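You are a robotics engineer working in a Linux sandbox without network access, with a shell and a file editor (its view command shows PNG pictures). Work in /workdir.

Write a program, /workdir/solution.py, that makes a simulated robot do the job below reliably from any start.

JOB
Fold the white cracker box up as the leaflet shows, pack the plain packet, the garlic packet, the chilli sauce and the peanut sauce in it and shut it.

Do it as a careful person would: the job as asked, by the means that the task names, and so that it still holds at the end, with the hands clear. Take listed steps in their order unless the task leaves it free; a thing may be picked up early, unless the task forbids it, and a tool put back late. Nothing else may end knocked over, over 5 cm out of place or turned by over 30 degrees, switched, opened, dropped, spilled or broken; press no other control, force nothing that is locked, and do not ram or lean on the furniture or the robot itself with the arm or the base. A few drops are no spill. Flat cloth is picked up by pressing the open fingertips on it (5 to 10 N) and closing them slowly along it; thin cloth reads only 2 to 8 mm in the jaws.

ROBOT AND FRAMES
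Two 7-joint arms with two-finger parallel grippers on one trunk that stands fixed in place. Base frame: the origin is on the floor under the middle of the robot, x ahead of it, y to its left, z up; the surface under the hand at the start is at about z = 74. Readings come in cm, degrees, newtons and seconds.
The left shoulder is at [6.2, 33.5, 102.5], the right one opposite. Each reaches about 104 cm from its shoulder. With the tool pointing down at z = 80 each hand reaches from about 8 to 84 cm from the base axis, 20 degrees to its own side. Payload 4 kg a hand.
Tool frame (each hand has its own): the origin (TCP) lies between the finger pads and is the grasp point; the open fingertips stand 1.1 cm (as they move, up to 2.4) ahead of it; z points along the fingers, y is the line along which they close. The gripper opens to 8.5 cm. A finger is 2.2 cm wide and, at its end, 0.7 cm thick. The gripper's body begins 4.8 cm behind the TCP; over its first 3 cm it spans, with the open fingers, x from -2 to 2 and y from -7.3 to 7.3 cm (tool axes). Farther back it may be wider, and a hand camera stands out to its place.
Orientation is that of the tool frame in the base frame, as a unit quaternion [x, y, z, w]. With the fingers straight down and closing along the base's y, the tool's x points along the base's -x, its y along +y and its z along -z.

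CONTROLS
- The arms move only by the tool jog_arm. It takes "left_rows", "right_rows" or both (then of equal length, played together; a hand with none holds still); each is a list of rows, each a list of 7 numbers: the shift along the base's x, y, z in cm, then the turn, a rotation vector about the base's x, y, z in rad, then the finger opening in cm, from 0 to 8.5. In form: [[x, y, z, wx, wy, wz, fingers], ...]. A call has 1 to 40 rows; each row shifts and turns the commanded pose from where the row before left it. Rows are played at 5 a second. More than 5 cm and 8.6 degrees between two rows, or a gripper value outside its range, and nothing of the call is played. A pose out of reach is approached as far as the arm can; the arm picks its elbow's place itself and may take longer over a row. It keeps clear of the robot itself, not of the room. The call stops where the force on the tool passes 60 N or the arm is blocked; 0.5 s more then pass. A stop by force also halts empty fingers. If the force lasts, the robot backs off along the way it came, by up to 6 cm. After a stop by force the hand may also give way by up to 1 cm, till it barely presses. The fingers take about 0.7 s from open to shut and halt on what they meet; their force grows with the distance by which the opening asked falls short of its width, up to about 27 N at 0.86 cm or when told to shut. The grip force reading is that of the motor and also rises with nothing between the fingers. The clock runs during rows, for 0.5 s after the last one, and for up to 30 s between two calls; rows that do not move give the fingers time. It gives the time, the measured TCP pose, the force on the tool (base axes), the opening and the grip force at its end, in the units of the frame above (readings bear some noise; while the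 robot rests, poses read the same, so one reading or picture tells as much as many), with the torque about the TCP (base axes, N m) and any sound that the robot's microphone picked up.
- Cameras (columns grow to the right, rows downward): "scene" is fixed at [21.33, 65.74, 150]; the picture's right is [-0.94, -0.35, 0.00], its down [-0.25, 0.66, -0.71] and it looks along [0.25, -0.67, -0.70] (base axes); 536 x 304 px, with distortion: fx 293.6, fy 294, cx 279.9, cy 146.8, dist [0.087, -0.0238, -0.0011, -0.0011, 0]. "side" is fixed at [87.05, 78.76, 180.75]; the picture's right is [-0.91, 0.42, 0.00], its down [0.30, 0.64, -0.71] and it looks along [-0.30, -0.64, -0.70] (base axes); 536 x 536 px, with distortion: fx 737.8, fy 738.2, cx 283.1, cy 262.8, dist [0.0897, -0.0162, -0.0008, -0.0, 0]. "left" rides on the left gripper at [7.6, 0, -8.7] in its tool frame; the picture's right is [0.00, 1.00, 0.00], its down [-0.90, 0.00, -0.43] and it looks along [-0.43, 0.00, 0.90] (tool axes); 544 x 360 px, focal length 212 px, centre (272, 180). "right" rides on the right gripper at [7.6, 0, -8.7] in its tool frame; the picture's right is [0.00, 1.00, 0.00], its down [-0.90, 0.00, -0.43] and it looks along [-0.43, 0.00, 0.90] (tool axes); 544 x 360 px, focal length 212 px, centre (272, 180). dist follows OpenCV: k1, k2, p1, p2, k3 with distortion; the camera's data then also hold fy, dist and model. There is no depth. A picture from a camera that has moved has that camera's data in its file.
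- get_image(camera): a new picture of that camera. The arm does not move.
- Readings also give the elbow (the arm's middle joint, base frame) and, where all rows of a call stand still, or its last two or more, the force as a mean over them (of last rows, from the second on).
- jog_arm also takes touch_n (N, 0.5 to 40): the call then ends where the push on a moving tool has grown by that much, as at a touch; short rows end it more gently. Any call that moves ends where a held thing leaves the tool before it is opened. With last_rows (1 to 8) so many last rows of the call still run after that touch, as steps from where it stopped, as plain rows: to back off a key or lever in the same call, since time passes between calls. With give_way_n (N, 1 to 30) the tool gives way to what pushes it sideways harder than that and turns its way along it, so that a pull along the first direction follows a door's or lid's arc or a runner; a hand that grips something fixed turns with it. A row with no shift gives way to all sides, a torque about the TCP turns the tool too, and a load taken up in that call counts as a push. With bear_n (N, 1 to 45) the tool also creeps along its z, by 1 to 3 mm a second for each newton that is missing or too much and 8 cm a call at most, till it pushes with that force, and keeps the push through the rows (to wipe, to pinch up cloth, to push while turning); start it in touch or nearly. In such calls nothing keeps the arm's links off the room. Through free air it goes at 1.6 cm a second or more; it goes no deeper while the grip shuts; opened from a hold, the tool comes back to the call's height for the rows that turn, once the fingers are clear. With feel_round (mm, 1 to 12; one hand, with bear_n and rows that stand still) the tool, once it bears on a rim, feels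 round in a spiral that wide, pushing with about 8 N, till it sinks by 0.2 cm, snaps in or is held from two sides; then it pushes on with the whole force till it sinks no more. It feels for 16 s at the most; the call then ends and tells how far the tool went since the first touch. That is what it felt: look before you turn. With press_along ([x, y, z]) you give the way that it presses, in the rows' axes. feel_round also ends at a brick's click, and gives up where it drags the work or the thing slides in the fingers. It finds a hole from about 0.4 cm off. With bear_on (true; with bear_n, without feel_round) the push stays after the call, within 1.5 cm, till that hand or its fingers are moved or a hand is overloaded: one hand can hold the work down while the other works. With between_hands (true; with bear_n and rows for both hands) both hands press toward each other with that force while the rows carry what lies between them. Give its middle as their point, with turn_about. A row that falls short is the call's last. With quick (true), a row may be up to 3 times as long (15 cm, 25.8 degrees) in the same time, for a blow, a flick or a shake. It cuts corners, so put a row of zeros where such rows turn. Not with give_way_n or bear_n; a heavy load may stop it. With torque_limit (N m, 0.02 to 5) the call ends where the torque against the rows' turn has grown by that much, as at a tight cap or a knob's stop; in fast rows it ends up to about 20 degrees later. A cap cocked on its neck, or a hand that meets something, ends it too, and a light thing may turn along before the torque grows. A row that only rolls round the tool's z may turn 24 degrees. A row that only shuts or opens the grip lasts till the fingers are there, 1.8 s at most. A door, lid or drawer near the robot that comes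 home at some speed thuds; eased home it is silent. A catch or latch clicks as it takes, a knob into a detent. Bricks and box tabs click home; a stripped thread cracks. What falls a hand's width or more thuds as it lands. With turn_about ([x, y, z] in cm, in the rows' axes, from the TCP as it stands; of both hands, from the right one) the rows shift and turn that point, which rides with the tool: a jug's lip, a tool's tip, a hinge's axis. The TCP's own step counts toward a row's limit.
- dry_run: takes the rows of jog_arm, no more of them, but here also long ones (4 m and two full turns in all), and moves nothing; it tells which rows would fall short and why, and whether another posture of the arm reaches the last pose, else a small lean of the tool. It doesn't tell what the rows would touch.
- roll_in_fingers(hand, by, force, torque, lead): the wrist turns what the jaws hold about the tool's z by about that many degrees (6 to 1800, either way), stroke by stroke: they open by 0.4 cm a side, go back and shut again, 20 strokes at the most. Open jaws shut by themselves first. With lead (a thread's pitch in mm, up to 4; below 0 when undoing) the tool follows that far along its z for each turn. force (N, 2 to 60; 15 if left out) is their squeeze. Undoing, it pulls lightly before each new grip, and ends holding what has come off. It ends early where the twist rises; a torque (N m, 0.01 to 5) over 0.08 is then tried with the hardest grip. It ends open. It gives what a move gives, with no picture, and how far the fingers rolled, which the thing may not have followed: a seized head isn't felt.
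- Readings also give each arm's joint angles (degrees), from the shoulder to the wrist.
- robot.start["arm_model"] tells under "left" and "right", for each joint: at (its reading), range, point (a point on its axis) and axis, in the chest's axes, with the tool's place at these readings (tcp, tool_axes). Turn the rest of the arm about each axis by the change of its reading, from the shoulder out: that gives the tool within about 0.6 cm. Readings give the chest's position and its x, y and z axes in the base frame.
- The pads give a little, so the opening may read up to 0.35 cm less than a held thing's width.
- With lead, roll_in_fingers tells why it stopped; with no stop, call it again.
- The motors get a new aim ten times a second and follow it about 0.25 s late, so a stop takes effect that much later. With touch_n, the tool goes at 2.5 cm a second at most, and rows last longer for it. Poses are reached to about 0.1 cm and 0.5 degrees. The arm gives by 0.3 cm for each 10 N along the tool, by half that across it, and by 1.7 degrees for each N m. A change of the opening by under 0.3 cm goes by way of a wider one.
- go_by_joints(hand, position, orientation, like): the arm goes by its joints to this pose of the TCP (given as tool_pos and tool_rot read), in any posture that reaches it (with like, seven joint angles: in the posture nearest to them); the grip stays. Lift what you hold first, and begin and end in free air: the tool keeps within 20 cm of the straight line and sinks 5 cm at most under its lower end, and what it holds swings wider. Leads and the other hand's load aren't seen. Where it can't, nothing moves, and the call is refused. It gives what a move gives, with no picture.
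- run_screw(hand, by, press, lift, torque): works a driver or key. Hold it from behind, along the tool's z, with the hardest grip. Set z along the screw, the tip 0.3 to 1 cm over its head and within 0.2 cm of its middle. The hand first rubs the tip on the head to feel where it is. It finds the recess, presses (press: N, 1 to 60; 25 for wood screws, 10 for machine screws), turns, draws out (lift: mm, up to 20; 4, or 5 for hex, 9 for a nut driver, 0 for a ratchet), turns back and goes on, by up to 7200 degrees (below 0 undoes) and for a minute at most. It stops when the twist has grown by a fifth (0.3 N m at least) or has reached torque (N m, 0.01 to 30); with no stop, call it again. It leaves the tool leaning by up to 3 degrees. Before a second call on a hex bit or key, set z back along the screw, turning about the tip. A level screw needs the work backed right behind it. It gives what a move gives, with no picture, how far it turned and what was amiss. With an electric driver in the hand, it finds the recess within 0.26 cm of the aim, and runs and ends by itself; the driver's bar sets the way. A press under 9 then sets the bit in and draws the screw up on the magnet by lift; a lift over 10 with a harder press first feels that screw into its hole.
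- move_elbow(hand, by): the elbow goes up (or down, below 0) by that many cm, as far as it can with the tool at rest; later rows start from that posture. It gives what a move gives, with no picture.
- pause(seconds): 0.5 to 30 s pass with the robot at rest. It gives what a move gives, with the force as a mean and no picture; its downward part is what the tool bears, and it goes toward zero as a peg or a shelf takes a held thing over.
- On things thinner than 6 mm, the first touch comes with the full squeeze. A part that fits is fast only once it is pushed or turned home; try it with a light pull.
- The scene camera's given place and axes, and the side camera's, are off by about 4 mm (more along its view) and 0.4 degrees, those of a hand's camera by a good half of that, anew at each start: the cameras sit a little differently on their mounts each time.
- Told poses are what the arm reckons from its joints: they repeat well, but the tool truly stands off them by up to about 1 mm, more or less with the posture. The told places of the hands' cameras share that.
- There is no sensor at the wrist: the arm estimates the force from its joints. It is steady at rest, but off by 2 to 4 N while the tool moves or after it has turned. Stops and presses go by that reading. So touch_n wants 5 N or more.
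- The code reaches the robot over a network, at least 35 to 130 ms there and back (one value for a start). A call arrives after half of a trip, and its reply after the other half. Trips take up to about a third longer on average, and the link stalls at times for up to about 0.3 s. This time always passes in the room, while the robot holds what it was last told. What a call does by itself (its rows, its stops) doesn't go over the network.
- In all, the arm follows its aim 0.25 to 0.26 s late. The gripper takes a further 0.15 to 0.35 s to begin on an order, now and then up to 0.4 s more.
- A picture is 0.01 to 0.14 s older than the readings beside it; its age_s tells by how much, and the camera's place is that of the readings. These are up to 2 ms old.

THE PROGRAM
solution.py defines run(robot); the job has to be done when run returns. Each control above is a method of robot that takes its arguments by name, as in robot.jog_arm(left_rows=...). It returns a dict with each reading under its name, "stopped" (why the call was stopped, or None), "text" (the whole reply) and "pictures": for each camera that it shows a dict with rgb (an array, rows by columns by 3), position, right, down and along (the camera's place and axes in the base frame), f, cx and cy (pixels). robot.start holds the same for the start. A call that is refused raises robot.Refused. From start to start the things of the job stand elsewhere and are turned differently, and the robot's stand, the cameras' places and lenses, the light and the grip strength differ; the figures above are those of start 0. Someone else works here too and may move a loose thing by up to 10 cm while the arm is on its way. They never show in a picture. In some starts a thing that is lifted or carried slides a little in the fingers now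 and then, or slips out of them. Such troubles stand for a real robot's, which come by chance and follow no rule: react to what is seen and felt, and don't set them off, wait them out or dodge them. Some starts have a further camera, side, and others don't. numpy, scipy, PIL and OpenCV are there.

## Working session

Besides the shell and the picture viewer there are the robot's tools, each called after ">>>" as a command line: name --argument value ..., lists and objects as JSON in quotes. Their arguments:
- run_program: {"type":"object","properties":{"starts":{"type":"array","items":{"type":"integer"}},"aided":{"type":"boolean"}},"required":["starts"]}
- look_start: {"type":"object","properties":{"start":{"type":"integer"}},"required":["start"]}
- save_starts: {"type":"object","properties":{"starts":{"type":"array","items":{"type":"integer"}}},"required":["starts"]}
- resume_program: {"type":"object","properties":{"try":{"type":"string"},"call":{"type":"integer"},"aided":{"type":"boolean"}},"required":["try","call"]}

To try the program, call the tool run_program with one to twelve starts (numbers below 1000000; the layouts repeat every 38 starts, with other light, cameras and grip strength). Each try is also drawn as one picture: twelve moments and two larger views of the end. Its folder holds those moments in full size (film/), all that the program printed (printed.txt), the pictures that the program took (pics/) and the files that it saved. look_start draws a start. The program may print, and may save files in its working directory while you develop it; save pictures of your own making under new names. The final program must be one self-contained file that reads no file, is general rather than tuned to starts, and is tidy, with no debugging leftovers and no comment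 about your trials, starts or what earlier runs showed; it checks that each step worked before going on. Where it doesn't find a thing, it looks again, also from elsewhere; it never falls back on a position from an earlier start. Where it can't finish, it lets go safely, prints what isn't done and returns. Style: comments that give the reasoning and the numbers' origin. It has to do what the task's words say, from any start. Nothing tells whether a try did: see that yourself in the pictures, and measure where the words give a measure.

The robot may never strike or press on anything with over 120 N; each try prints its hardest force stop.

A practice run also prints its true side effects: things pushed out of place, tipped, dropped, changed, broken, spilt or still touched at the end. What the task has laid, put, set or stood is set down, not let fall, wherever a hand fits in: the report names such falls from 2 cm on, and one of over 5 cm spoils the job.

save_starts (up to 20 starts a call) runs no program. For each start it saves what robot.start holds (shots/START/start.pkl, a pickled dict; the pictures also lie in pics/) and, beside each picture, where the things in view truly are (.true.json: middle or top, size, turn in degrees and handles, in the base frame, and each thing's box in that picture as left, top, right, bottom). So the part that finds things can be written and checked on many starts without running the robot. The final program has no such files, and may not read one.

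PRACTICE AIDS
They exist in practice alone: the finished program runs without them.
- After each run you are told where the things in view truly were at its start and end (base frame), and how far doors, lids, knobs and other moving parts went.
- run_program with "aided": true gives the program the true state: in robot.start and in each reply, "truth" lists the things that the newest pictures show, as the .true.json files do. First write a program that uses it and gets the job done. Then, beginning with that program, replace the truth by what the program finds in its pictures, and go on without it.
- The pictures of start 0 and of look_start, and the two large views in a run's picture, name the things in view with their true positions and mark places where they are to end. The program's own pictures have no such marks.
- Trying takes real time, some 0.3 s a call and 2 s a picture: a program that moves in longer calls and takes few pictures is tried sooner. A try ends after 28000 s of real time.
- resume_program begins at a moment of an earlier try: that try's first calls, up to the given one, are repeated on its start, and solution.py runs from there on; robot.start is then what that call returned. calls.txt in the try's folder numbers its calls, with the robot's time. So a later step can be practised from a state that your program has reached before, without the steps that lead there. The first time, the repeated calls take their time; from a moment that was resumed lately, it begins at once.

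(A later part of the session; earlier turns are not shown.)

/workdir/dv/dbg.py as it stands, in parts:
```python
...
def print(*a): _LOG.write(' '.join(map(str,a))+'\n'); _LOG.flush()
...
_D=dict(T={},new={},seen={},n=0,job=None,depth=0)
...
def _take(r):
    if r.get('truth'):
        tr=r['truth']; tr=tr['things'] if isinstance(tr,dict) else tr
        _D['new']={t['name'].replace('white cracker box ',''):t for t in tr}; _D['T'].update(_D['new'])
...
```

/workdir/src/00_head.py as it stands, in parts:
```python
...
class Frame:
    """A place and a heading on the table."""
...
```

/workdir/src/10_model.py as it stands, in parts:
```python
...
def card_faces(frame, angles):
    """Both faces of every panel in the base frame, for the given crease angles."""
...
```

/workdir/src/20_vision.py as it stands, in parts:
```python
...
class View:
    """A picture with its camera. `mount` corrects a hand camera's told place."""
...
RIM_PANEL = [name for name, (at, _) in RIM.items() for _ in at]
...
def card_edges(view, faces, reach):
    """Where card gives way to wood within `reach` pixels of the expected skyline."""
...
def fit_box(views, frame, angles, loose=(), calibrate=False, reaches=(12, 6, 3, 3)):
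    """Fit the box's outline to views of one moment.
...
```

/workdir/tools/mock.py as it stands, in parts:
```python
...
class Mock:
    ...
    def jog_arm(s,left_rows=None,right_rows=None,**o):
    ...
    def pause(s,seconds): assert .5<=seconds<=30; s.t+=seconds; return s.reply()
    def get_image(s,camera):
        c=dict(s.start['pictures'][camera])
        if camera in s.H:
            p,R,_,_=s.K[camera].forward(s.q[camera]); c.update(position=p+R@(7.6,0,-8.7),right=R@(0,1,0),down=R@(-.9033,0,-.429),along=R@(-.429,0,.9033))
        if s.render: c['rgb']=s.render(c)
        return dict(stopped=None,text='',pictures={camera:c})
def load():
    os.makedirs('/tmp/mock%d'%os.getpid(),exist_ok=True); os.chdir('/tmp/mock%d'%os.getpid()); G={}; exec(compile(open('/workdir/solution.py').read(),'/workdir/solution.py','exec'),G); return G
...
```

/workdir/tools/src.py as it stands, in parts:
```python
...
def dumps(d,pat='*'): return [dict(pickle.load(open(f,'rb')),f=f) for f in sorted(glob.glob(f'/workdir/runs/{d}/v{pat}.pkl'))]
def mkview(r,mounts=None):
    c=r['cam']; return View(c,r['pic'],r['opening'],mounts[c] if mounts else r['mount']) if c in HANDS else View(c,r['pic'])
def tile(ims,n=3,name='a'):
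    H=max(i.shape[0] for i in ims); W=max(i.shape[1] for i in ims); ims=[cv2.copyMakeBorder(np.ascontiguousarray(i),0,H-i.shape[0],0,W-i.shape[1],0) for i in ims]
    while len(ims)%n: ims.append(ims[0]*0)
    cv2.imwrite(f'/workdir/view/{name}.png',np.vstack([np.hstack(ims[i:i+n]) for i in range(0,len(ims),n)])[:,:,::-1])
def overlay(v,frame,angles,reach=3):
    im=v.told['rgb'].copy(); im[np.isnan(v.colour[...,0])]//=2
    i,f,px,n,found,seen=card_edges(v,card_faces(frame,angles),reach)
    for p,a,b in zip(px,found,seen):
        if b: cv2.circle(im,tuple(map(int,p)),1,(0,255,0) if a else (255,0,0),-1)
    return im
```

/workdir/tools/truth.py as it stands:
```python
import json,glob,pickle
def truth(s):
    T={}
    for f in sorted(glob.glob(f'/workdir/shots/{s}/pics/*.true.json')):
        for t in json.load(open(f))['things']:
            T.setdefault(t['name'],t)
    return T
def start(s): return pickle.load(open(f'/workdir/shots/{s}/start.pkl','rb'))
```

```bash
cd /workdir && sed -n '/^def crease_angle/,/^def fit_box/p' src/20_vision.py; sed -n '1,/^def search_box/p' src/20_vision.py; cat tools/src.py
```

```text
def crease_angle(view, frame, angles, wood, name):
    """The angle of one crease at which the box covers most card and least wood in a view.

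    Pale pixels count as card only where the map `wood` says that wood lies behind them.
    """
    eye, rays = view.place()[0], view.rays(np.indices(view.colour.shape[1::-1]).T)
    cells = (behind(eye, eye + rays)[..., :2] - MAP[0, 0, :2]).astype(np.float32) / MAP_STEP
    backed = cv2.remap(wood.astype(np.uint8), cells[..., 1], cells[..., 0], cv2.INTER_NEAREST)
    warmth, light = view.colour[..., 0], view.colour[..., 2]
    inside = silhouette(view, card_faces(frame, angles)) > 0
    card, bright = np.nanmedian(warmth[inside]), np.nanpercentile(light[inside], 75)
    pale = np.nan_to_num(np.clip((card + 0.3 - warmth) / 0.15, -1, 1))
    other_hand = light < bright - 1.3
    pale[(pale > 0) & (other_hand | (backed == 0))] = 0
    tried = np.arange(0, 131, 4.0)
    score = np.array([pale[silhouette(view, card_faces(frame, {**angles, name: t})) > 0].sum()
                      for t in tried])
    # Of angles that look alike, the expected one is taken.
    return tried[(score - 0.5 * np.abs(tried - angles.get(name, 0))).argmax()]


def ear_angle(view, frame, angles, name):
    """The angle of an ear that stands in, by its brown upper edge over the white card; or None."""
    tried, ridges = np.arange(50, 121, 1.5), []
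    for angle in tried:
        back, front = card_faces(frame, {**angles, name: angle})[name]
        edge = np.linspace(*(back + front)[1:3] / 2, 14)[3:]
        across = np.multiply.outer((-1.6, 0, 1.6), front[0] - back[0])
        before, on, after = view.at(edge + across[:, None])[..., 0]
        # Up to half of the edge may have wood behind it.
        ridges.append(np.percentile(np.nan_to_num(on - np.maximum(before, after)), 70))
    return tried[np.argmax(ridges)] if max(ridges) > 0.05 else None


def _rim_samples():
    """Points about 0.7 apart on every panel's outline, as weights of its corners."""
    weights = {}
    for name, (_, _, _, outline) in PANELS.items():
        corners, eye = np.array(outline), np.eye(len(outline))
        at, along = [], []
        for a in range(len(corners)):
            b = (a + 1) % len(corners)
            count = int(np.linalg.norm(corners[b] - corners[a]) / 0.7)
            for t in (np.arange(count) + 1) / (count + 1):
                at.append(eye[a] * (1 - t) + eye[b] * t)
                along.append((eye[b] - eye[a]) / np.linalg.norm(corners[b] - corners[a]))
        weights[name] = np.array(at), np.array(along)
    return weights


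RIM = _rim_samples()
RIM_PANEL = [name for name, (at, _) in RIM.items() for _ in at]


def _on_crease(name):
    """Which rim samples of a panel lie on its own crease or on that of a panel hanging on it."""
    points = RIM[name][0] @ np.array(PANELS[name][3])
    creases = [(crease, outward) for other, (parent, crease, outward, _) in PANELS.items()
               if name in (other, parent) and crease is not None]
    return np.any([np.abs((points - crease[:2]) @ outward[:2]) < 0.1 for crease, outward in creases]
                  + [np.zeros(len(points), bool)], axis=0)


RIM_CUT = ~np.concatenate([_on_crease(name) for name in PANELS])


def rim_points(faces):
    return np.concatenate([RIM[name][0] @ both for name, both in faces.items()], axis=1)


def behind_card(eye, points, faces):
    """Which of the rays from the eye through the points meet the card."""
    rays, hit = points - eye, np.zeros(len(points), bool)
    for both in faces.values():
        for face in both:
            sides = rays @ np.cross(face - eye, np.roll(face, -1, 0) - eye).T
            hit |= (sides > 0).all(1) | (sides < 0).all(1)
    return hit


def skyline(view, faces):
    """The rim samples that bound the box in a view: index, face, pixel, outward normal."""
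    eye, _ = view.place()
    points = rim_points(faces)
    along = np.concatenate([RIM[name][1] @ both[0] for name, both in faces.items()])
    middles = np.array([faces[name].mean((0, 1)) for name in RIM_PANEL])
    out = np.cross(points[0] - eye, along)
    out *= (np.sign(((points[0] - middles) * out).sum(1)) / np.linalg.norm(out, axis=1))[:, None]
    thick = (points[1] - points[0]) / CARD
    outer = ((thick * out).sum(1) > 0).astype(int)
    # A cut edge is as brown as the wood, so where it is in sight the white ends before it.
    across = points[0] - middles
    across -= along * (across * along).sum(1)[:, None]
    across -= thick * (across * thick).sum(1)[:, None]
    brown = RIM_CUT & (((eye - points[0]) * across).sum(1) > 0)
    face, index = np.where(brown, 1 - outer, outer), np.arange(len(outer))
    strips = view.project(points.mean(0)[brown])
    points, outmost = points[face, index], points[outer, index]
    pixels = view.project(points)
    tangent = view.project(points + along * 0.1) - pixels
    normal = tangent[:, ::-1] * (1, -1) / np.linalg.norm(tangent, axis=1)[:, None]
    normal *= np.sign(((view.project(points + out * 0.1) - pixels) * normal).sum(1))[:, None]
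    keep = np.isfinite(normal).all(1)
    keep &= brown | ~(np.linalg.norm(pixels[:, None] - strips, axis=2) < 4).any(1)
    for beyond in (0.08, 0.6):
        keep &= ~behind_card(eye, outmost + out * beyond, faces)
    return index[keep], face[keep], pixels[keep], normal[keep]


def card_edges(view, faces, reach):
    """Where card gives way to wood within `reach` pixels of the expected skyline."""
    index, face, pixels, normal = skyline(view, faces)
    if not len(index):
        return index, face, pixels, normal, np.zeros(0, bool), np.zeros(0, bool)
    steps = np.arange(-reach - 3, reach + 3.1, 0.5)
    colour = view.sample(pixels[:, None] + steps[:, None] * normal[:, None])
    warmth, light = colour[..., 0], colour[..., 2]
    count = len(steps) - 12

    def band(values, start):
        return sum(values[:, start + k:start + k + count] for k in range(6)) / 6
    rise = band(warmth, 7) - band(warmth, 0)
    seen = np.isfinite(rise[:, count // 2])
    # The other hand is as colourless as card, but much darker than the wood beside it.
    rise = np.where(band(light, 0) > band(light, 7) - 0.45, np.nan_to_num(rise), 0)
    best = np.clip((rise - 0.004 * np.abs(steps[6:-6])).argmax(1), 1, count - 2)
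    rows = np.arange(len(best))
    before, peak, after = (rise[rows, best + k] for k in (-1, 0, 1))
    found = (peak > 0.2) & (peak >= before) & (peak >= after)
    offset = steps[best + 6] + 0.25 * (before - after) / np.minimum(before - 2 * peak + after, -1e-6)
    return index, face, pixels + offset[:, None] * normal, normal, found, seen


def fit_box(views, frame, angles, loose=(), calibrate=False, reaches=(12, 6, 3, 3)):
# ---------------------------------------------------------------------------------------
# Seeing. Ratios of the colour channels do not change in shadow: log(R/B) is about 0.6
# higher on the wooden table than on the white card, whatever the light's cast.
# ---------------------------------------------------------------------------------------

# Where the open or shut fingers can be in a hand camera's picture (columns, rows).
OWN_FINGERS = np.array([[(0, 360), (0, 275), (120, 250), (160, 200), (200, 205), (195, 300),
                         (349, 300), (344, 205), (384, 200), (424, 250), (544, 275), (544, 360)],
                        [(0, 360), (0, 330), (130, 285), (215, 250), (245, 205), (260, 205),
                         (284, 205), (299, 205), (329, 250), (414, 285), (544, 330), (544, 360)]])
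BLEED = 0.5         # pixels by which bright card seems to reach beyond its edge
MAP_STEP = 0.5      # cell size of the views from above
MAP_X, MAP_Y = np.meshgrid(np.arange(10, 110, MAP_STEP), np.arange(-70, 100, MAP_STEP),
                           indexing='ij')
MAP = np.dstack([MAP_X, MAP_Y, np.full_like(MAP_X, TABLE_Z)])


class View:
    """A picture with its camera. `mount` corrects a hand camera's told place."""

    def __init__(self, camera, picture, opening=0.0, mount=None):
        self.camera, self.told = camera, picture
        self.hand = hand = camera if camera in HANDS else None
        self.mount = np.zeros(6) if mount is None else mount
        self.axes = np.array([picture['right'], picture['down'], picture['along']], float)
        self.focal = vec(picture['f'], picture.get('fy') or picture['f'])
        self.centre = vec(picture['cx'], picture['cy'])
        log = np.log(cv2.GaussianBlur(picture['rgb'].astype(np.float32), (0, 0), 0.7) + 4)
        # Channels: warmth, redness (green against the mean of red and blue), brightness.
        self.colour = np.dstack([log[..., 0] - log[..., 2],
                                 (log[..., 0] + log[..., 2]) / 2 - log[..., 1], log.mean(2)])
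        if hand:
            own = np.zeros(log.shape[:2], np.uint8)
            cv2.fillPoly(own, list(OWN_FINGERS[slice(1, 2) if opening < 1 else slice(0, 1)]), 1)
            if 1 <= opening < 8:
                own[200:] = 1
            self.colour[own > 0] = np.nan

    def place(self, mount=None):
        mount = self.mount if mount is None else mount
        return (self.told['position'] + mount[:3] @ self.axes,
                Rot.from_rotvec(np.radians(mount[3:])).as_matrix() @ self.axes)

    def project(self, points, mount=None):
        eye, axes = self.place(mount)
        local = (points - eye) @ axes.T
        depth = np.where(local[..., 2] > 1, local[..., 2], np.nan)
        x, y = local[..., 0] / depth, local[..., 1] / depth
        if self.told.get('dist') is not None:
            k1, k2, p1, p2, k3 = self.told['dist']
            r = x * x + y * y
            r = np.where(r < 2.2, r, np.nan)    # farther out the lens formula folds back
            gain = 1 + k1 * r + k2 * r ** 2 + k3 * r ** 3
            x, y = (x * gain + 2 * p1 * x * y + p2 * (r + 2 * x * x),
                    y * gain + p1 * (r + 2 * y * y) + 2 * p2 * x * y)
        return np.stack([x, y], -1) * self.focal + self.centre

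    def rays(self, pixels):
        """The directions in which a hand camera sees the pixels."""
        flat = (pixels - self.centre) / self.focal
        return np.concatenate([flat, np.ones_like(flat[..., :1])], -1) @ self.place()[1]

    def sample(self, pixels):
        """Colours at a two-dimensional array of pixels; NaN where nothing is seen."""
        at = np.nan_to_num(pixels - 0.25, nan=-9).astype(np.float32)
        return cv2.remap(self.colour, at[..., 0], at[..., 1], cv2.INTER_LINEAR,
                         borderValue=(np.nan,) * 3)

    def at(self, points):
        return self.sample(self.project(points))


def paint(polygons):
    """Mask on the map's grid of polygons given in the base frame."""
    mask = np.zeros(MAP_X.shape, np.uint8)
    for polygon in polygons:
        cells = (polygon[:, :2] - MAP[0, 0, :2]) / MAP_STEP
        cv2.fillConvexPoly(mask, np.round(cells[:, ::-1] * 16).astype(np.int32), 1, shift=4)
    return mask


def footprint(frame, angles):
    return paint(faces[1] for faces in card_faces(frame, angles).values())


def behind(eye, points, height=TABLE_Z):
    """Where the rays from the eye through the points meet a level plane."""
    return eye + (points - eye) * ((height - eye[2]) / (points - eye)[..., 2])[..., None]


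def grown(mask, by):
    size = 2 * int(round(by / MAP_STEP)) + 1
    return cv2.dilate(mask, cv2.getStructuringElement(cv2.MORPH_ELLIPSE, (size, size)))


def search_box(view, frame, angles, turns, within):
import glob,sys
sys.path.insert(0,'/workdir/tools')
exec(''.join(open(f).read() for f in sorted(glob.glob('/workdir/src/*.py'))))
from truth import truth,start
np.set_printoptions(precision=2,suppress=True,linewidth=200)
def truepose(T):
    b=T['white cracker box']; p={k.replace('white cracker box ',''):np.array(v['pivot'][:2]) for k,v in T.items() if 'pivot' in v}
    yaw=b['yaw']
    if 'inner wall' in p and 'lid' in p: d=p['lid']-p['inner wall']; yaw=np.degrees(np.arctan2(d[1],d[0]))-90
    return vec(*b['centre'][:2],yaw)
import pickle
def dumps(d,pat='*'): return [dict(pickle.load(open(f,'rb')),f=f) for f in sorted(glob.glob(f'/workdir/runs/{d}/v{pat}.pkl'))]
def mkview(r,mounts=None):
    c=r['cam']; return View(c,r['pic'],r['opening'],mounts[c] if mounts else r['mount']) if c in HANDS else View(c,r['pic'])
def tile(ims,n=3,name='a'):
    H=max(i.shape[0] for i in ims); W=max(i.shape[1] for i in ims); ims=[cv2.copyMakeBorder(np.ascontiguousarray(i),0,H-i.shape[0],0,W-i.shape[1],0) for i in ims]
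    while len(ims)%n: ims.append(ims[0]*0)
    cv2.imwrite(f'/workdir/view/{name}.png',np.vstack([np.hstack(ims[i:i+n]) for i in range(0,len(ims),n)])[:,:,::-1])
def overlay(v,frame,angles,reach=3):
    im=v.told['rgb'].copy(); im[np.isnan(v.colour[...,0])]//=2
    i,f,px,n,found,seen=card_edges(v,card_faces(frame,angles),reach)
    for p,a,b in zip(px,found,seen):
        if b: cv2.circle(im,tuple(map(int,p)),1,(0,255,0) if a else (255,0,0),-1)
    return im
```

```bash
cd /workdir && export OMP_NUM_THREADS=1 OPENBLAS_NUM_THREADS=1 && cat > tools/t12.py <<'E'
from src import *
import glob
from PIL import Image
ims=[]
for d,n in (('073_start99',355),('073_start99',447)):
    r=dumps(d,'%03d_*'%n)[0]; v=mkview(r); ims.append(overlay(v,Frame(*r['frame']),r['angles']))
f=sorted(glob.glob('/workdir/runs/069_start99/pics/*right.png'))[-1]; ims.append(np.array(Image.open(f))[...,:3])
r=dumps('067_start31','*right*')[-1]; v=mkview(r); ims.append(overlay(v,Frame(*r['frame']),r['angles']))
print([np.shape(i) for i in ims])
ims=[cv2.resize(np.asarray(i),(544,360)) for i in ims]
tile(ims,2)
E
cd tools && python3 t12.py
```

```text
[(360, 544, 3), (360, 544, 3), (360, 544, 3), (360, 544, 3)]
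```

View /workdir/view/a.png

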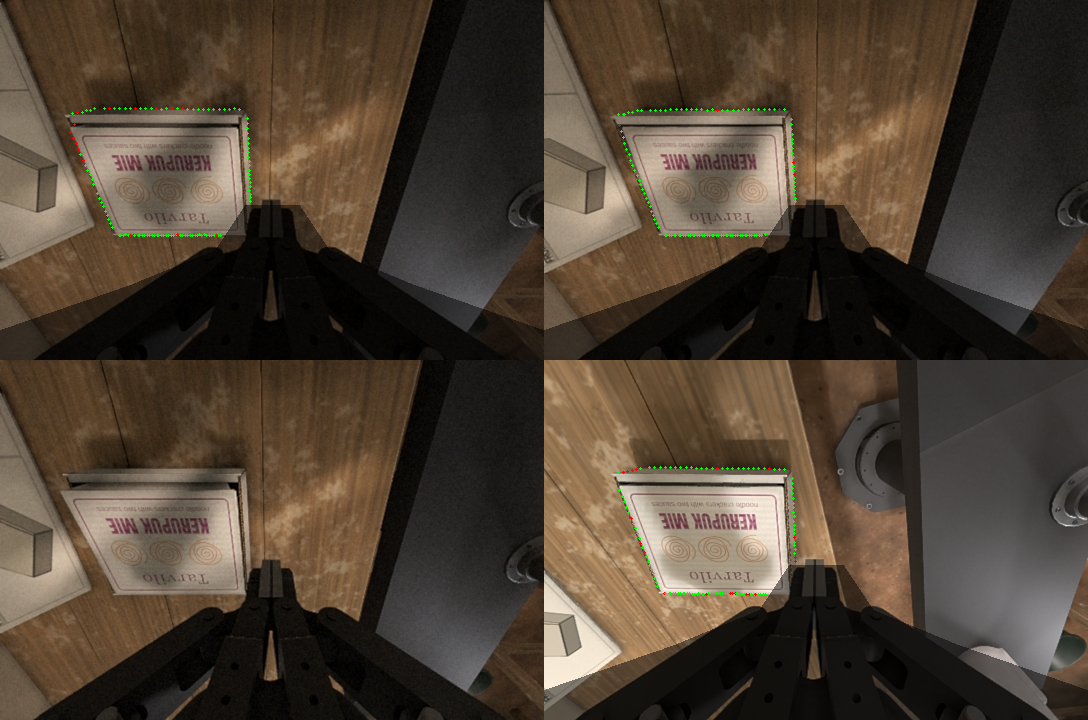

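```bash
cd /workdir && export OMP_NUM_THREADS=1 OPENBLAS_NUM_THREADS=1 && sed -n '/^def fit_box/,$p' src/20_vision.py; cat src/24_table.py; cat > tools/t17.py <<'E'
from src import *
import re,os,json
from PIL import Image
def lidfit(v,f,a,sp):
    f,a,m,s=max((fit_box([v],f,a,sp,reaches=r) for r in ((12,6,3,3),(4,3,3))),key=lambda x:x[2])
    i,_,_,_,found,seen=card_edges(v,card_faces(f,a),3); L=np.array([RIM_PANEL[k]=='lid' for k in i])
    return f,a,f"{a['back']+a['lid']:.1f} {(found&L).sum()}/{(seen&L).sum()}"
for d in sorted(glob.glob('/workdir/runs/0[67][573]_start*')):
    if not os.path.exists(d+'/log.txt'): continue
    for n in re.findall(r'(\d+) look r .* LID~',open(d+'/log.txt').read())[:2]:
        r=dumps(os.path.basename(d),'%03d_*'%int(n))[0]; v=mkview(r); T=r['T']
        f,a,s=lidfit(v,Frame(*r['frame']),r['angles'],r['springy']|{'lid'})
        print(d[-11:],n,f"true {T['lid']['now']+T['back wall']['now']:.1f}",s)
        if d.endswith('073_start99'): keep=r
p=sorted(glob.glob('/workdir/runs/069_start99/pics/*right.png'))[-1]; J=json.load(open(p[:-3]+'json')); J['rgb']=np.array(Image.open(p))[...,:3]; J['position']=np.array(J['position'])
print('ajar true 173.6',lidfit(View('right',J,0,keep['mount']),Frame(49.5,-5.4,0),keep['angles'],{'lid'})[2])
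E
cd tools && python3 t17.py
```

```text
def fit_box(views, frame, angles, loose=(), calibrate=False, reaches=(12, 6, 3, 3)):
    """Fit the box's outline to views of one moment.

    `loose` names crease angles to measure as well; with `calibrate` the mounts of the hand
    cameras are corrected in place. Gives frame, angles and the numbers of rim samples that
    were matched and that were in view.
    """
    loose, angles = list(loose), dict(angles)
    mounts = {v.hand: v.mount for v in views if v.hand} if calibrate else {}
    start = np.r_[frame.pose, BLEED, [angles.get(n, 0.0) for n in loose], *mounts.values()]
    prior = np.r_[start[:4 + len(loose)], np.zeros(6 * len(mounts))]
    # Spreads: pose, bleed (pixels), angles, and mounts as the job gives them (0.25, 0.25).
    spread = np.r_[3, 3, 8, 0.3, [8] * len(loose), [0.25] * 6 * len(mounts)]

    def unpack(p):
        angles.update(zip(loose, p[4:]))
        return (card_faces(Frame(*p[:3]), angles),
                dict(zip(mounts, p[4 + len(loose):].reshape(-1, 6))))

    def misses(p):
        faces, trial = unpack(p)
        points = rim_points(faces)
        return [((view.project(points[face, index], trial.get(view.hand)) - pixels) * normal)
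                .sum(1) + p[3] for view, (index, face, pixels, normal, _, _) in zip(views, edges)]

    def residuals(p):
        # Stray edges count less and less. Neighbouring samples share most of their error, so
        # each is given no more weight than that of a reading good to 3 pixels.
        miss = np.concatenate([np.nan_to_num(m[e[4]]) for m, e in zip(misses(p), edges)])
        soft = reach / 5
        return np.r_[np.sign(miss) * soft * np.sqrt(np.log1p((miss / soft) ** 2)) / 3,
                     (p - prior) / spread]

    p = start
    for reach in reaches:
        edges = [card_edges(view, unpack(p)[0], reach) for view in views]
        p = least_squares(residuals, p, x_scale=spread, max_nfev=12).x
        for hand, mount in unpack(p)[1].items():
            mounts[hand][:] = mount
    matched = sum((e[4] & (np.abs(m) < 1.5)).sum() for m, e in zip(misses(p), edges))
    return Frame(*p[:3]), angles, matched, sum(e[5].sum() for e in edges)


class Table:
    """What the views have shown of the table: free wood, its near edge and its right end."""

    def __init__(self):
        self.colour = {}    # camera: the wood's colour, taken from a ring round the blank
        self.free, self.card, self.clutter = np.zeros((3, *MAP_X.shape), bool)
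        self.frame = None   # at the corner where the near edge meets the wall, x along the wall
        self.likeness = []

    def add(self, view, frame, over_racks=False):
        seen, card = view.at(MAP), footprint(frame, {})
        known = np.isfinite(seen[..., 0])
        ring = seen[(grown(card, 5) > grown(card, 1.5)) & known]
        if len(ring) > (400 if view.camera in self.colour else 100):
            self.colour[view.camera] = np.median(ring, 0)
        self.card = grown(card, 1) > 0
        if view.camera in self.colour:
            off = cv2.blur(np.nan_to_num(seen - self.colour[view.camera]), (3, 3))
            known = (grown(1 - known.astype(np.uint8), 0.5) | grown(card, 1)) == 0
            # Shadows are warmer and darker. The floor is as warm as the table, but redder.
            wood = (np.abs(off - (0.1, 0, -0.2)) < (0.3, 0.04, 0.9)).all(2)
            self.free |= known & wood
            # Beyond the lid stand racks of thin posts, between which every cell shows wood in
            # some view. There one view from close above is enough to count a cell as taken.
            if over_racks:
                beyond = self.frame.local(MAP)[..., 1] > self.frame.local(frame.world(EY * 24))[1]
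                self.clutter = known & ~wood & beyond
            likeness = np.exp(-((off / (0.25, 0.04, 0.8)) ** 2).sum(2))
            self.likeness.append(np.where(known, likeness, np.nan))

    def find_borders(self, frame):
        """The two square lines at which the views agree best that the wood ends."""
        slopes = np.nansum([np.gradient(v) for v in self.likeness], axis=0)
        cells = MAP[..., :2] - frame.origin[:2]
        close = np.linalg.norm(cells, axis=2) < 70
        cells, slopes, free = cells[close], slopes[:, close].T, self.free[close]

        def border(normal, near, far, top=None):
            bins = np.arange(-far, -near, MAP_STEP)
            weights = slopes @ normal * (1 if top is None else top)
            rise = np.histogram(cells @ normal, bins, weights=weights)[0]
            rise = np.convolve(rise, (1, 2, 3, 3, 3, 2, 1), 'same') / 3
            if top is not None:     # a row of goods makes a line too, but has wood beyond it
                beyond = np.histogram(cells[top & free] @ normal + 3, bins)[0].cumsum()
                rise *= np.exp(-beyond * MAP_STEP ** 2 / 200)
            return rise.max(), bins[rise.argmax()] + MAP_STEP / 2
        best = 0
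        for heading in frame.yaw + np.arange(-40, 41):
            inward, leftward = vec(*cs(heading)), vec(*cs(heading + 90))
            first, edge = border(inward, 6, 32)
            second, end = border(leftward, 25, 65, cells @ inward > edge)
            if first + second > best:
                best = first + second
                self.frame = Frame(*(frame.origin[:2] + edge * inward + end * leftward), heading)

    def top(self):
        return self.frame.local(MAP)[..., 0] > 1.5

    def wood(self):
        return (self.free | self.card) & self.top()

    def room(self, outlines=(), least=2.0):
        """A function that gives the distance of points from whatever stands on the table
        and is at least so wide."""
        top = self.top()

        def without_specks(mask, size):
            return cv2.morphologyEx(mask.astype(np.uint8), cv2.MORPH_OPEN, np.ones((size, size)))
        # The racks' wooden feet reach about 3 beyond their posts.
        taken = without_specks(top & ~self.free, int(least / MAP_STEP))
        taken |= grown(without_specks(top & self.clutter, 2), 3)
        taken[self.card] = 0
        taken |= paint(outlines)
        field = (cv2.distanceTransform(1 - taken, cv2.DIST_L2, 5)
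                 - cv2.distanceTransform(taken, cv2.DIST_L2, 5)) * MAP_STEP

        def room(points):
            cells = np.round((points[..., :2] - MAP[0, 0, :2]) / MAP_STEP).astype(int)
            cells = cells.clip(0, np.array(field.shape) - 1)
            return field[cells[..., 0], cells[..., 1]]
        return room
065_start10 405 true 179.9 180.0 0/0
065_start12 352 true 180.1 180.0 0/0
065_start14 362 true 179.8 180.0 0/0
065_start17 393 true 179.7 180.0 0/0
065_start17 417 true 180.4 180.0 0/0
065_start18 377 true 179.3 180.0 0/0
065_start20 354 true 177.8 180.0 0/1
065_start22 358 true 178.9 180.0 0/0
065_start22 381 true 180.7 180.0 0/0
065_start24 353 true 179.7 180.0 0/0
065_start25 379 true 179.6 180.0 1/1
/065_start7 333 true 179.5 180.0 0/0
/065_start9 373 true 180.2 180.0 0/0
067_start26 358 true 179.5 179.8 19/22
067_start27 355 true 180.0 179.9 20/22
067_start28 364 true 178.9 179.7 22/22
067_start29 362 true 180.0 179.7 20/22
067_start30 356 true 179.8 179.7 20/22
067_start31 365 true 179.2 180.0 20/22
067_start34 369 true 180.2 179.4 21/22
067_start35 361 true 180.1 179.9 21/22
067_start36 373 true 179.0 180.0 21/22
067_start37 354 true 179.8 179.8 18/21
/067_start6 356 true 180.0 179.6 19/22
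073_start99 355 true 178.0 180.0 21/22
073_start99 378 true 180.4 180.0 20/21
ajar true 173.6 179.8 21/22
```

```bash
cd /workdir && cat > dv/e2.py <<'E'
def run(robot):
    def st(tag,r):
        _take(r); t=_D['new']; print(tag,f"t={r['time']:.0f}",*[f"{k}={t[k]['now']:.1f}" for k in('lid','lid flap','back wall','inner wall','left lid wing') if k in t],np.round(r['left_wrist_force']),r['left_tool_pos'])
    def go(dz,n=1): return robot.jog_arm(left_rows=[[0,0,dz/n,0,0,0,0]]*n)
    st('pic',robot.get_image(camera='scene'))
    for hold in (10,25,0):
        st('up',go(4.5))
        for w in (2,8,20): st('wait',robot.pause(seconds=w))
        if hold: st('down',go(-4.5,8)); st('held',robot.pause(seconds=hold))
E
./build e2.py
```

```text
(no output)
```

>>> resume_program --try "069_start99" --call 351 --aided true

```text
start 99: the program ran to its end; ended at 693 s after 1 calls; force stops 0; side effects: order box lid is still touched; picture: runs/074_start99/film.png
truly, at the start (base frame, cm): white cracker box middle [43.7, 5.4, 74.1], turned -5.0 degrees; plain packet middle [28.8, -19.1, 75.7], turned 5.0 degrees; white cracker box inside top [43.7, 5.6, 74.3], turned -5.0 degrees; garlic packet middle [41.4, -31.0, 75.7], turned 9.0 degrees; chilli sauce middle [50.0, -20.5, 75.7], turned 101.0 degrees; peanut sauce middle [56.9, -33.4, 75.7], turned -54.0 degrees; white cracker box right side middle [55.7, 4.4, 74.1], turned to 0.0 degrees (shut 90.0, open 0.0); white cracker box front wall middle [42.8, -5.1, 74.1], turned to -0.0 degrees (shut 90.0, open 0.0); white cracker box back wall middle [44.5, 16.0, 74.1], turned to -0.0 degrees (shut 90.0, open 0.0); white cracker box wall top middle [42.6, -7.9, 74.1], turned to -0.0 degrees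 (shut 90.0, open 0.0); white cracker box right front ear middle [54.8, -6.3, 74.1], turned to -0.0 degrees (shut 90.0, open 0.0); white cracker box left side middle [31.6, 6.4, 74.1], turned to 0.0 degrees (shut 90.0, open 0.0); white cracker box right back ear middle [56.5, 14.9, 74.1], turned to 0.0 degrees (shut 90.0, open 0.0); white cracker box inner wall middle [42.3, -10.5, 74.1], turned to 0.0 degrees (shut 90.0, open 0.0); white cracker box left front ear middle [30.8, -4.3, 74.1], turned to -0.0 degrees (shut 90.0, open 0.0); white cracker box left back ear middle [32.5, 16.9, 74.1], turned to 0.0 degrees (shut 90.0, open 0.0)
truly, at the end (base frame, cm): white cracker box middle [49.5, -5.4, 74.1], turned 0.0 degrees; plain packet middle [46.7, -1.4, 76.0], turned 2.0 degrees; white cracker box inside top [49.5, -5.2, 74.3], turned 0.0 degrees; garlic packet middle [46.8, -8.3, 76.0], turned 0.0 degrees; chilli sauce middle [54.6, -1.6, 76.0], turned 99.0 degrees; peanut sauce middle [54.6, -8.3, 76.0], turned -54.0 degrees; white cracker box lid middle [49.5, -4.9, 78.6], turned to 91.9 degrees (shut 90.0, open 0.0); white cracker box wall top middle [49.5, -13.2, 78.9], turned to 90.4 degrees (shut 90.0, open 0.0); white cracker box lid flap middle [49.5, -12.5, 76.3], turned to 88.5 degrees (shut 90.0, open 0.0); white cracker box inner wall middle [49.5, -12.9, 76.6], turned to 88.8 degrees (shut 90.0, open 0.0); white cracker box front wall middle [49.5, -13.6, 76.6], turned to 89.4 degrees (shut 90.0, open 0.0); white cracker box left front ear middle [42.8, -13.2, 76.5], turned to 89.6 degrees (shut 90.0, open 0.0); white cracker box left lid wing middle [40.6, -5.2, 76.8], turned to 99.2 degrees (shut 90.0, open 0.0); white cracker box right front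 ear middle [56.2, -13.2, 76.5], turned to 89.6 degrees (shut 90.0, open 0.0); white cracker box right lid wing middle [58.4, -5.2, 76.8], turned to 100.7 degrees (shut 90.0, open 0.0); white cracker box left side middle [39.9, -5.4, 76.6], turned to 90.3 degrees (shut 90.0, open 0.0)
truly, parts that move: white cracker box right side turns from 90 (shut) to 0 (open) degrees: 0 at the start, 0 to 161.2 on the way, 90.3 at the end; white cracker box front wall turns from 90 (shut) to 0 (open) degrees: -0 at the start, -0 to 91 on the way, 89.4 at the end; white cracker box back wall turns from 90 (shut) to 0 (open) degrees: -0 at the start, -0.3 to 90.5 on the way, 90.5 at the end; white cracker box wall top turns from 90 (shut) to 0 (open) degrees: -0 at the start, -0 to 98.3 on the way, 90.4 at the end; white cracker box right front ear turns from 90 (shut) to 0 (open) degrees: -0 at the start, -78.8 to 138.8 on the way, 89.6 at the end; white cracker box left side turns from 90 (shut) to 0 (open) degrees: 0 at the start, 0 to 161 on the way, 90.3 at the end; white cracker box right back ear turns from 90 (shut) to 0 (open) degrees: 0 at the start, -78.9 to 153.6 on the way, 88.7 at the end; white cracker box inner wall turns from 90 (shut) to 0 (open) degrees: 0 at the start, 0 to 108.4 on the way, 88.8 at the end
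```

```bash
cd /workdir && cat runs/074_start99/log.txt
```

```text
CRASH Traceback (most recent call last):
  File "solution.py", line 1893, in run
    try: _arms(robot); _run(robot)
                       ~~~~^^^^^^^
  File "solution.py", line 1885, in run
    st('pic',robot.get_image(camera='scene'))
    ~~^^^^^^^^^^^^^^^^^^^^^^^^^^^^^^^^^^^^^^^
  File "solution.py", line 1883, in st
    _take(r); t=_D['new']; print(tag,f"t={r['time']:.0f}",*[f"{k}={t[k]['now']:.1f}" for k in('lid','lid flap','back wall','inner wall','left lid wing') if k in t],np.round(r['left_wrist_force']),r['left_tool_pos'])
                                          ~^^^^^^^^
KeyError: 'time'
```

```bash
cd /workdir && sed -i "s/st('pic',robot.get_image(camera='scene'))/robot.get_image(camera='scene'); st('pic',robot.pause(seconds=.5))/" dv/e2.py && ./build e2.py
```

```text
(no output)
```

>>> resume_program --try "069_start99" --call 351 --aided true

```text
start 99: the program ran to its end; ended at 832 s after 18 calls; force stops 0; side effects: none; picture: runs/075_start99/film.png
truly, at the start (base frame, cm): white cracker box middle [43.7, 5.4, 74.1], turned -5.0 degrees; plain packet middle [28.8, -19.1, 75.7], turned 5.0 degrees; white cracker box inside top [43.7, 5.6, 74.3], turned -5.0 degrees; garlic packet middle [41.4, -31.0, 75.7], turned 9.0 degrees; chilli sauce middle [50.0, -20.5, 75.7], turned 101.0 degrees; peanut sauce middle [56.9, -33.4, 75.7], turned -54.0 degrees; white cracker box right side middle [55.7, 4.4, 74.1], turned to 0.0 degrees (shut 90.0, open 0.0); white cracker box front wall middle [42.8, -5.1, 74.1], turned to -0.0 degrees (shut 90.0, open 0.0); white cracker box back wall middle [44.5, 16.0, 74.1], turned to -0.0 degrees (shut 90.0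, open 0.0); white cracker box wall top middle [42.6, -7.9, 74.1], turned to -0.0 degrees (shut 90.0, open 0.0); white cracker box right front ear middle [54.8, -6.3, 74.1], turned to -0.0 degrees (shut 90.0, open 0.0); white cracker box left side middle [31.6, 6.4, 74.1], turned to 0.0 degrees (shut 90.0, open 0.0); white cracker box right back ear middle [56.5, 14.9, 74.1], turned to 0.0 degrees (shut 90.0, open 0.0); white cracker box inner wall middle [42.3, -10.5, 74.1], turned to 0.0 degrees (shut 90.0, open 0.0); white cracker box left front ear middle [30.8, -4.3, 74.1], turned to -0.0 degrees (shut 90.0, open 0.0); white cracker box left back ear middle [32.5, 16.9, 74.1], turned to 0.0 degrees (shut 90.0, open 0.0)
truly, at the end (base frame, cm): white cracker box lid middle [49.6, -4.7, 79.1], turned to 91.5 degrees (shut 90.0, open 0.0); white cracker box wall top middle [49.6, -13.3, 79.0], turned to 90.4 degrees (shut 90.0, open 0.0); white cracker box lid flap middle [49.6, -12.4, 77.3], turned to 88.0 degrees (shut 90.0, open 0.0); white cracker box inner wall middle [49.6, -12.9, 76.6], turned to 88.8 degrees (shut 90.0, open 0.0); white cracker box front wall middle [49.6, -13.6, 76.6], turned to 89.4 degrees (shut 90.0, open 0.0); white cracker box left lid wing middle [40.7, -5.0, 77.3], turned to 99.2 degrees (shut 90.0, open 0.0); white cracker box right lid wing middle [58.5, -5.1, 77.3], turned to 100.5 degrees (shut 90.0, open 0.0); white cracker box left side middle [40.0, -5.4, 76.6], turned to 90.3 degrees (shut 90.0, open 0.0); white cracker box back wall middle [49.7, 2.9, 76.6], turned to 87.3 degrees (shut 90.0, open 0.0); white cracker box right side middle [59.3, -5.5, 76.6], turned to 90.3 degrees (shut 90.0, open 0.0); leaflet middle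 [76.5, -15.2, 87.3], turned -90.0 degrees
truly, parts that move: white cracker box right side turns from 90 (shut) to 0 (open) degrees: 0 at the start, 0 to 90.3 on the way, 90.3 at the end; white cracker box front wall turns from 90 (shut) to 0 (open) degrees: -0 at the start, -0 to 89.4 on the way, 89.4 at the end; white cracker box back wall turns from 90 (shut) to 0 (open) degrees: -0 at the start, -0 to 90.6 on the way, 87.3 at the end; white cracker box wall top turns from 90 (shut) to 0 (open) degrees: -0 at the start, -0 to 90.4 on the way, 90.4 at the end; white cracker box right front ear turns from 90 (shut) to 0 (open) degrees: -0 at the start, -0 to -0 on the way, -0 at the end; white cracker box left side turns from 90 (shut) to 0 (open) degrees: 0 at the start, 0 to 90.3 on the way, 90.3 at the end; white cracker box right back ear turns from 90 (shut) to 0 (open) degrees: 0 at the start, 0 to 0 on the way, 0 at the end; white cracker box inner wall turns from 90 (shut) to 0 (open) degrees: 0 at the start, 0 to 88.8 on the way, 88.8 at the end
```

```bash
cd /workdir && cat runs/075_start99/log.txt
```

```text
pic t=694 lid=91.9 lid flap=88.5 back wall=90.6 inner wall=88.8 left lid wing=99.2 [-10.   5.  20.] [49.44, -7.32, 81.31]
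up t=695 lid=90.3 lid flap=88.8 back wall=87.2 inner wall=88.8 left lid wing=99.2 [-5.  1. -4.] [49.38, -7.25, 84.44]
wait t=697 lid=90.3 lid flap=88.8 back wall=87.2 inner wall=88.8 left lid wing=99.2 [-6.  0. -4.] [49.38, -7.25, 84.44]
wait t=706 lid=90.3 lid flap=88.8 back wall=87.2 inner wall=88.8 left lid wing=99.2 [-6. -1. -3.] [49.38, -7.25, 84.44]
wait t=726 lid=90.3 lid flap=88.8 back wall=87.2 inner wall=88.8 left lid wing=99.2 [-6.  0. -3.] [49.37, -7.25, 84.44]
down t=729 lid=92.0 lid flap=89.8 back wall=90.5 inner wall=88.8 left lid wing=99.2 [-9.  2. 18.] [49.37, -7.49, 81.27]
held t=739 lid=92.0 lid flap=89.3 back wall=90.5 inner wall=88.8 left lid wing=99.2 [-9.  2. 17.] [49.41, -7.51, 81.27]
up t=740 lid=90.8 lid flap=88.5 back wall=87.3 inner wall=88.8 left lid wing=99.2 [-3. -0. -4.] [49.44, -7.28, 84.47]
wait t=743 lid=90.8 lid flap=88.5 back wall=87.3 inner wall=88.8 left lid wing=99.2 [-3. -0. -4.] [49.42, -7.26, 84.47]
wait t=751 lid=90.8 lid flap=88.5 back wall=87.3 inner wall=88.8 left lid wing=99.2 [-3. -0. -5.] [49.42, -7.26, 84.47]
wait t=772 lid=90.8 lid flap=88.5 back wall=87.3 inner wall=88.8 left lid wing=99.2 [-3. -0. -4.] [49.42, -7.26, 84.47]
down t=774 lid=92.0 lid flap=89.9 back wall=90.5 inner wall=88.8 left lid wing=99.2 [-10.   1.  17.] [49.37, -7.5, 81.28]
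held t=799 lid=92.0 lid flap=88.9 back wall=90.5 inner wall=88.8 left lid wing=99.2 [-8.  0. 17.] [49.48, -7.53, 81.29]
up t=800 lid=91.5 lid flap=88.0 back wall=87.3 inner wall=88.8 left lid wing=99.2 [-4. -2. -4.] [49.33, -7.28, 84.45]
wait t=803 lid=91.5 lid flap=88.0 back wall=87.3 inner wall=88.8 left lid wing=99.2 [-5. -2. -4.] [49.33, -7.3, 84.48]
wait t=811 lid=91.5 lid flap=88.0 back wall=87.3 inner wall=88.8 left lid wing=99.2 [-5. -2. -4.] [49.33, -7.3, 84.48]
wait t=832 lid=91.5 lid flap=88.0 back wall=87.3 inner wall=88.8 left lid wing=99.2 [-4. -2. -2.] [49.33, -7.3, 84.48]
```

```bash
cd /workdir && cat > dv/e2.py <<'E'
def run(robot):
    def st(tag,r):
        _take(r); t=_D['new']; print(tag,f"t={r['time']:.0f}",*[f"{k}={t[k]['now']:.1f}" for k in('lid','lid flap','back wall') if k in t],np.round(r['left_wrist_force']),r['left_tool_pos'][2])
    def go(dz,n=1): return robot.jog_arm(left_rows=[[0,0,dz/n,0,0,0,0]]*n)
    robot.get_image(camera='scene')
    for n in (1,15,1,15,1,15):
        st(f'up{n}',go(3,n)); st('up more',go(4)); st('wait',robot.pause(seconds=3))
        go(-4); go(-3,8); robot.pause(seconds=1)
    go(4)
E
./build e2.py
```

```text
(no output)
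```

>>> resume_program --try "069_start99" --call 351 --aided true

```text
start 99: the program ran to its end; ended at 760 s after 38 calls; force stops 0; side effects: none; picture: runs/076_start99/film.png
truly, at the start (base frame, cm): white cracker box middle [43.7, 5.4, 74.1], turned -5.0 degrees; plain packet middle [28.8, -19.1, 75.7], turned 5.0 degrees; white cracker box inside top [43.7, 5.6, 74.3], turned -5.0 degrees; garlic packet middle [41.4, -31.0, 75.7], turned 9.0 degrees; chilli sauce middle [50.0, -20.5, 75.7], turned 101.0 degrees; peanut sauce middle [56.9, -33.4, 75.7], turned -54.0 degrees; white cracker box right side middle [55.7, 4.4, 74.1], turned to 0.0 degrees (shut 90.0, open 0.0); white cracker box front wall middle [42.8, -5.1, 74.1], turned to -0.0 degrees (shut 90.0, open 0.0); white cracker box back wall middle [44.5, 16.0, 74.1], turned to -0.0 degrees (shut 90.0, open 0.0); white cracker box wall top middle [42.6, -7.9, 74.1], turned to -0.0 degrees (shut 90.0, open 0.0); white cracker box right front ear middle [54.8, -6.3, 74.1], turned to -0.0 degrees (shut 90.0, open 0.0); white cracker box left side middle [31.6, 6.4, 74.1], turned to 0.0 degrees (shut 90.0, open 0.0); white cracker box right back ear middle [56.5, 14.9, 74.1], turned to 0.0 degrees (shut 90.0, open 0.0); white cracker box inner wall middle [42.3, -10.5, 74.1], turned to 0.0 degrees (shut 90.0, open 0.0); white cracker box left front ear middle [30.8, -4.3, 74.1], turned to -0.0 degrees (shut 90.0, open 0.0); white cracker box left back ear middle [32.5, 16.9, 74.1], turned to 0.0 degrees (shut 90.0, open 0.0)
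truly, at the end (base frame, cm): white cracker box lid middle [49.6, -4.7, 79.0], turned to 92.4 degrees (shut 90.0, open 0.0); white cracker box wall top middle [49.6, -13.2, 79.0], turned to 90.4 degrees (shut 90.0, open 0.0); white cracker box lid flap middle [49.6, -12.4, 77.0], turned to 87.2 degrees (shut 90.0, open 0.0); white cracker box inner wall middle [49.6, -12.8, 76.6], turned to 88.8 degrees (shut 90.0, open 0.0); white cracker box front wall middle [49.6, -13.6, 76.6], turned to 89.4 degrees (shut 90.0, open 0.0); white cracker box left lid wing middle [40.7, -5.0, 77.1], turned to 99.2 degrees (shut 90.0, open 0.0); white cracker box right lid wing middle [58.5, -5.0, 77.2], turned to 100.3 degrees (shut 90.0, open 0.0); white cracker box left side middle [40.0, -5.4, 76.6], turned to 90.3 degrees (shut 90.0, open 0.0); white cracker box right side middle [59.2, -5.4, 76.6], turned to 90.3 degrees (shut 90.0, open 0.0); white cracker box back wall middle [49.6, 2.9, 76.6], turned to 87.4 degrees (shut 90.0, open 0.0); leaflet middle [76.5, -15.2, 87.3], turned -90.0 degrees
truly, parts that move: white cracker box right side turns from 90 (shut) to 0 (open) degrees: 0 at the start, 0 to 90.3 on the way, 90.3 at the end; white cracker box front wall turns from 90 (shut) to 0 (open) degrees: -0 at the start, -0 to 89.4 on the way, 89.4 at the end; white cracker box back wall turns from 90 (shut) to 0 (open) degrees: -0 at the start, -0 to 90.6 on the way, 87.4 at the end; white cracker box wall top turns from 90 (shut) to 0 (open) degrees: -0 at the start, -0 to 90.4 on the way, 90.4 at the end; white cracker box right front ear turns from 90 (shut) to 0 (open) degrees: -0 at the start, -0 to -0 on the way, -0 at the end; white cracker box left side turns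 from 90 (shut) to 0 (open) degrees: 0 at the start, 0 to 90.3 on the way, 90.3 at the end; white cracker box right back ear turns from 90 (shut) to 0 (open) degrees: 0 at the start, 0 to 0 on the way, 0 at the end; white cracker box inner wall turns from 90 (shut) to 0 (open) degrees: 0 at the start, 0 to 88.8 on the way, 88.8 at the end
```

```bash
cd /workdir && cat runs/076_start99/log.txt
```

```text
up1 t=694 lid=86.4 lid flap=90.9 back wall=86.8 [-4.  0. -3.] 82.99
up more t=695 lid=86.5 lid flap=90.9 back wall=86.9 [-5. -0. -4.] 86.91
wait t=699 lid=86.5 lid flap=90.9 back wall=86.9 [-5. -1. -4.] 86.92
up15 t=707 lid=92.5 lid flap=87.1 back wall=87.4 [-5.  0. -4.] 82.78
up more t=707 lid=92.5 lid flap=87.1 back wall=87.4 [-4. -1. -4.] 86.91
wait t=711 lid=92.5 lid flap=87.1 back wall=87.4 [-5. -2. -4.] 86.84
up1 t=716 lid=91.9 lid flap=87.6 back wall=87.4 [-6. -0. -3.] 82.77
up more t=717 lid=91.9 lid flap=87.6 back wall=87.4 [-4. -1. -2.] 86.83
wait t=721 lid=91.9 lid flap=87.6 back wall=87.4 [-5. -1. -3.] 86.82
up15 t=729 lid=93.4 lid flap=86.3 back wall=87.5 [-4. -2. -5.] 82.77
up more t=729 lid=93.4 lid flap=86.3 back wall=87.5 [-4. -1. -4.] 86.77
wait t=733 lid=93.4 lid flap=86.3 back wall=87.5 [-4. -1. -3.] 86.75
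up1 t=738 lid=92.3 lid flap=87.2 back wall=87.4 [-5. -1. -4.] 82.72
up more t=739 lid=92.3 lid flap=87.2 back wall=87.4 [-4. -1. -3.] 86.78
wait t=743 lid=92.3 lid flap=87.2 back wall=87.4 [-3. -1. -2.] 86.73
up15 t=751 lid=93.1 lid flap=86.6 back wall=87.5 [-3. -1. -5.] 82.7
up more t=751 lid=93.1 lid flap=86.6 back wall=87.5 [-4. -1. -3.] 86.67
wait t=755 lid=93.1 lid flap=86.6 back wall=87.5 [-4. -1. -2.] 86.65
```

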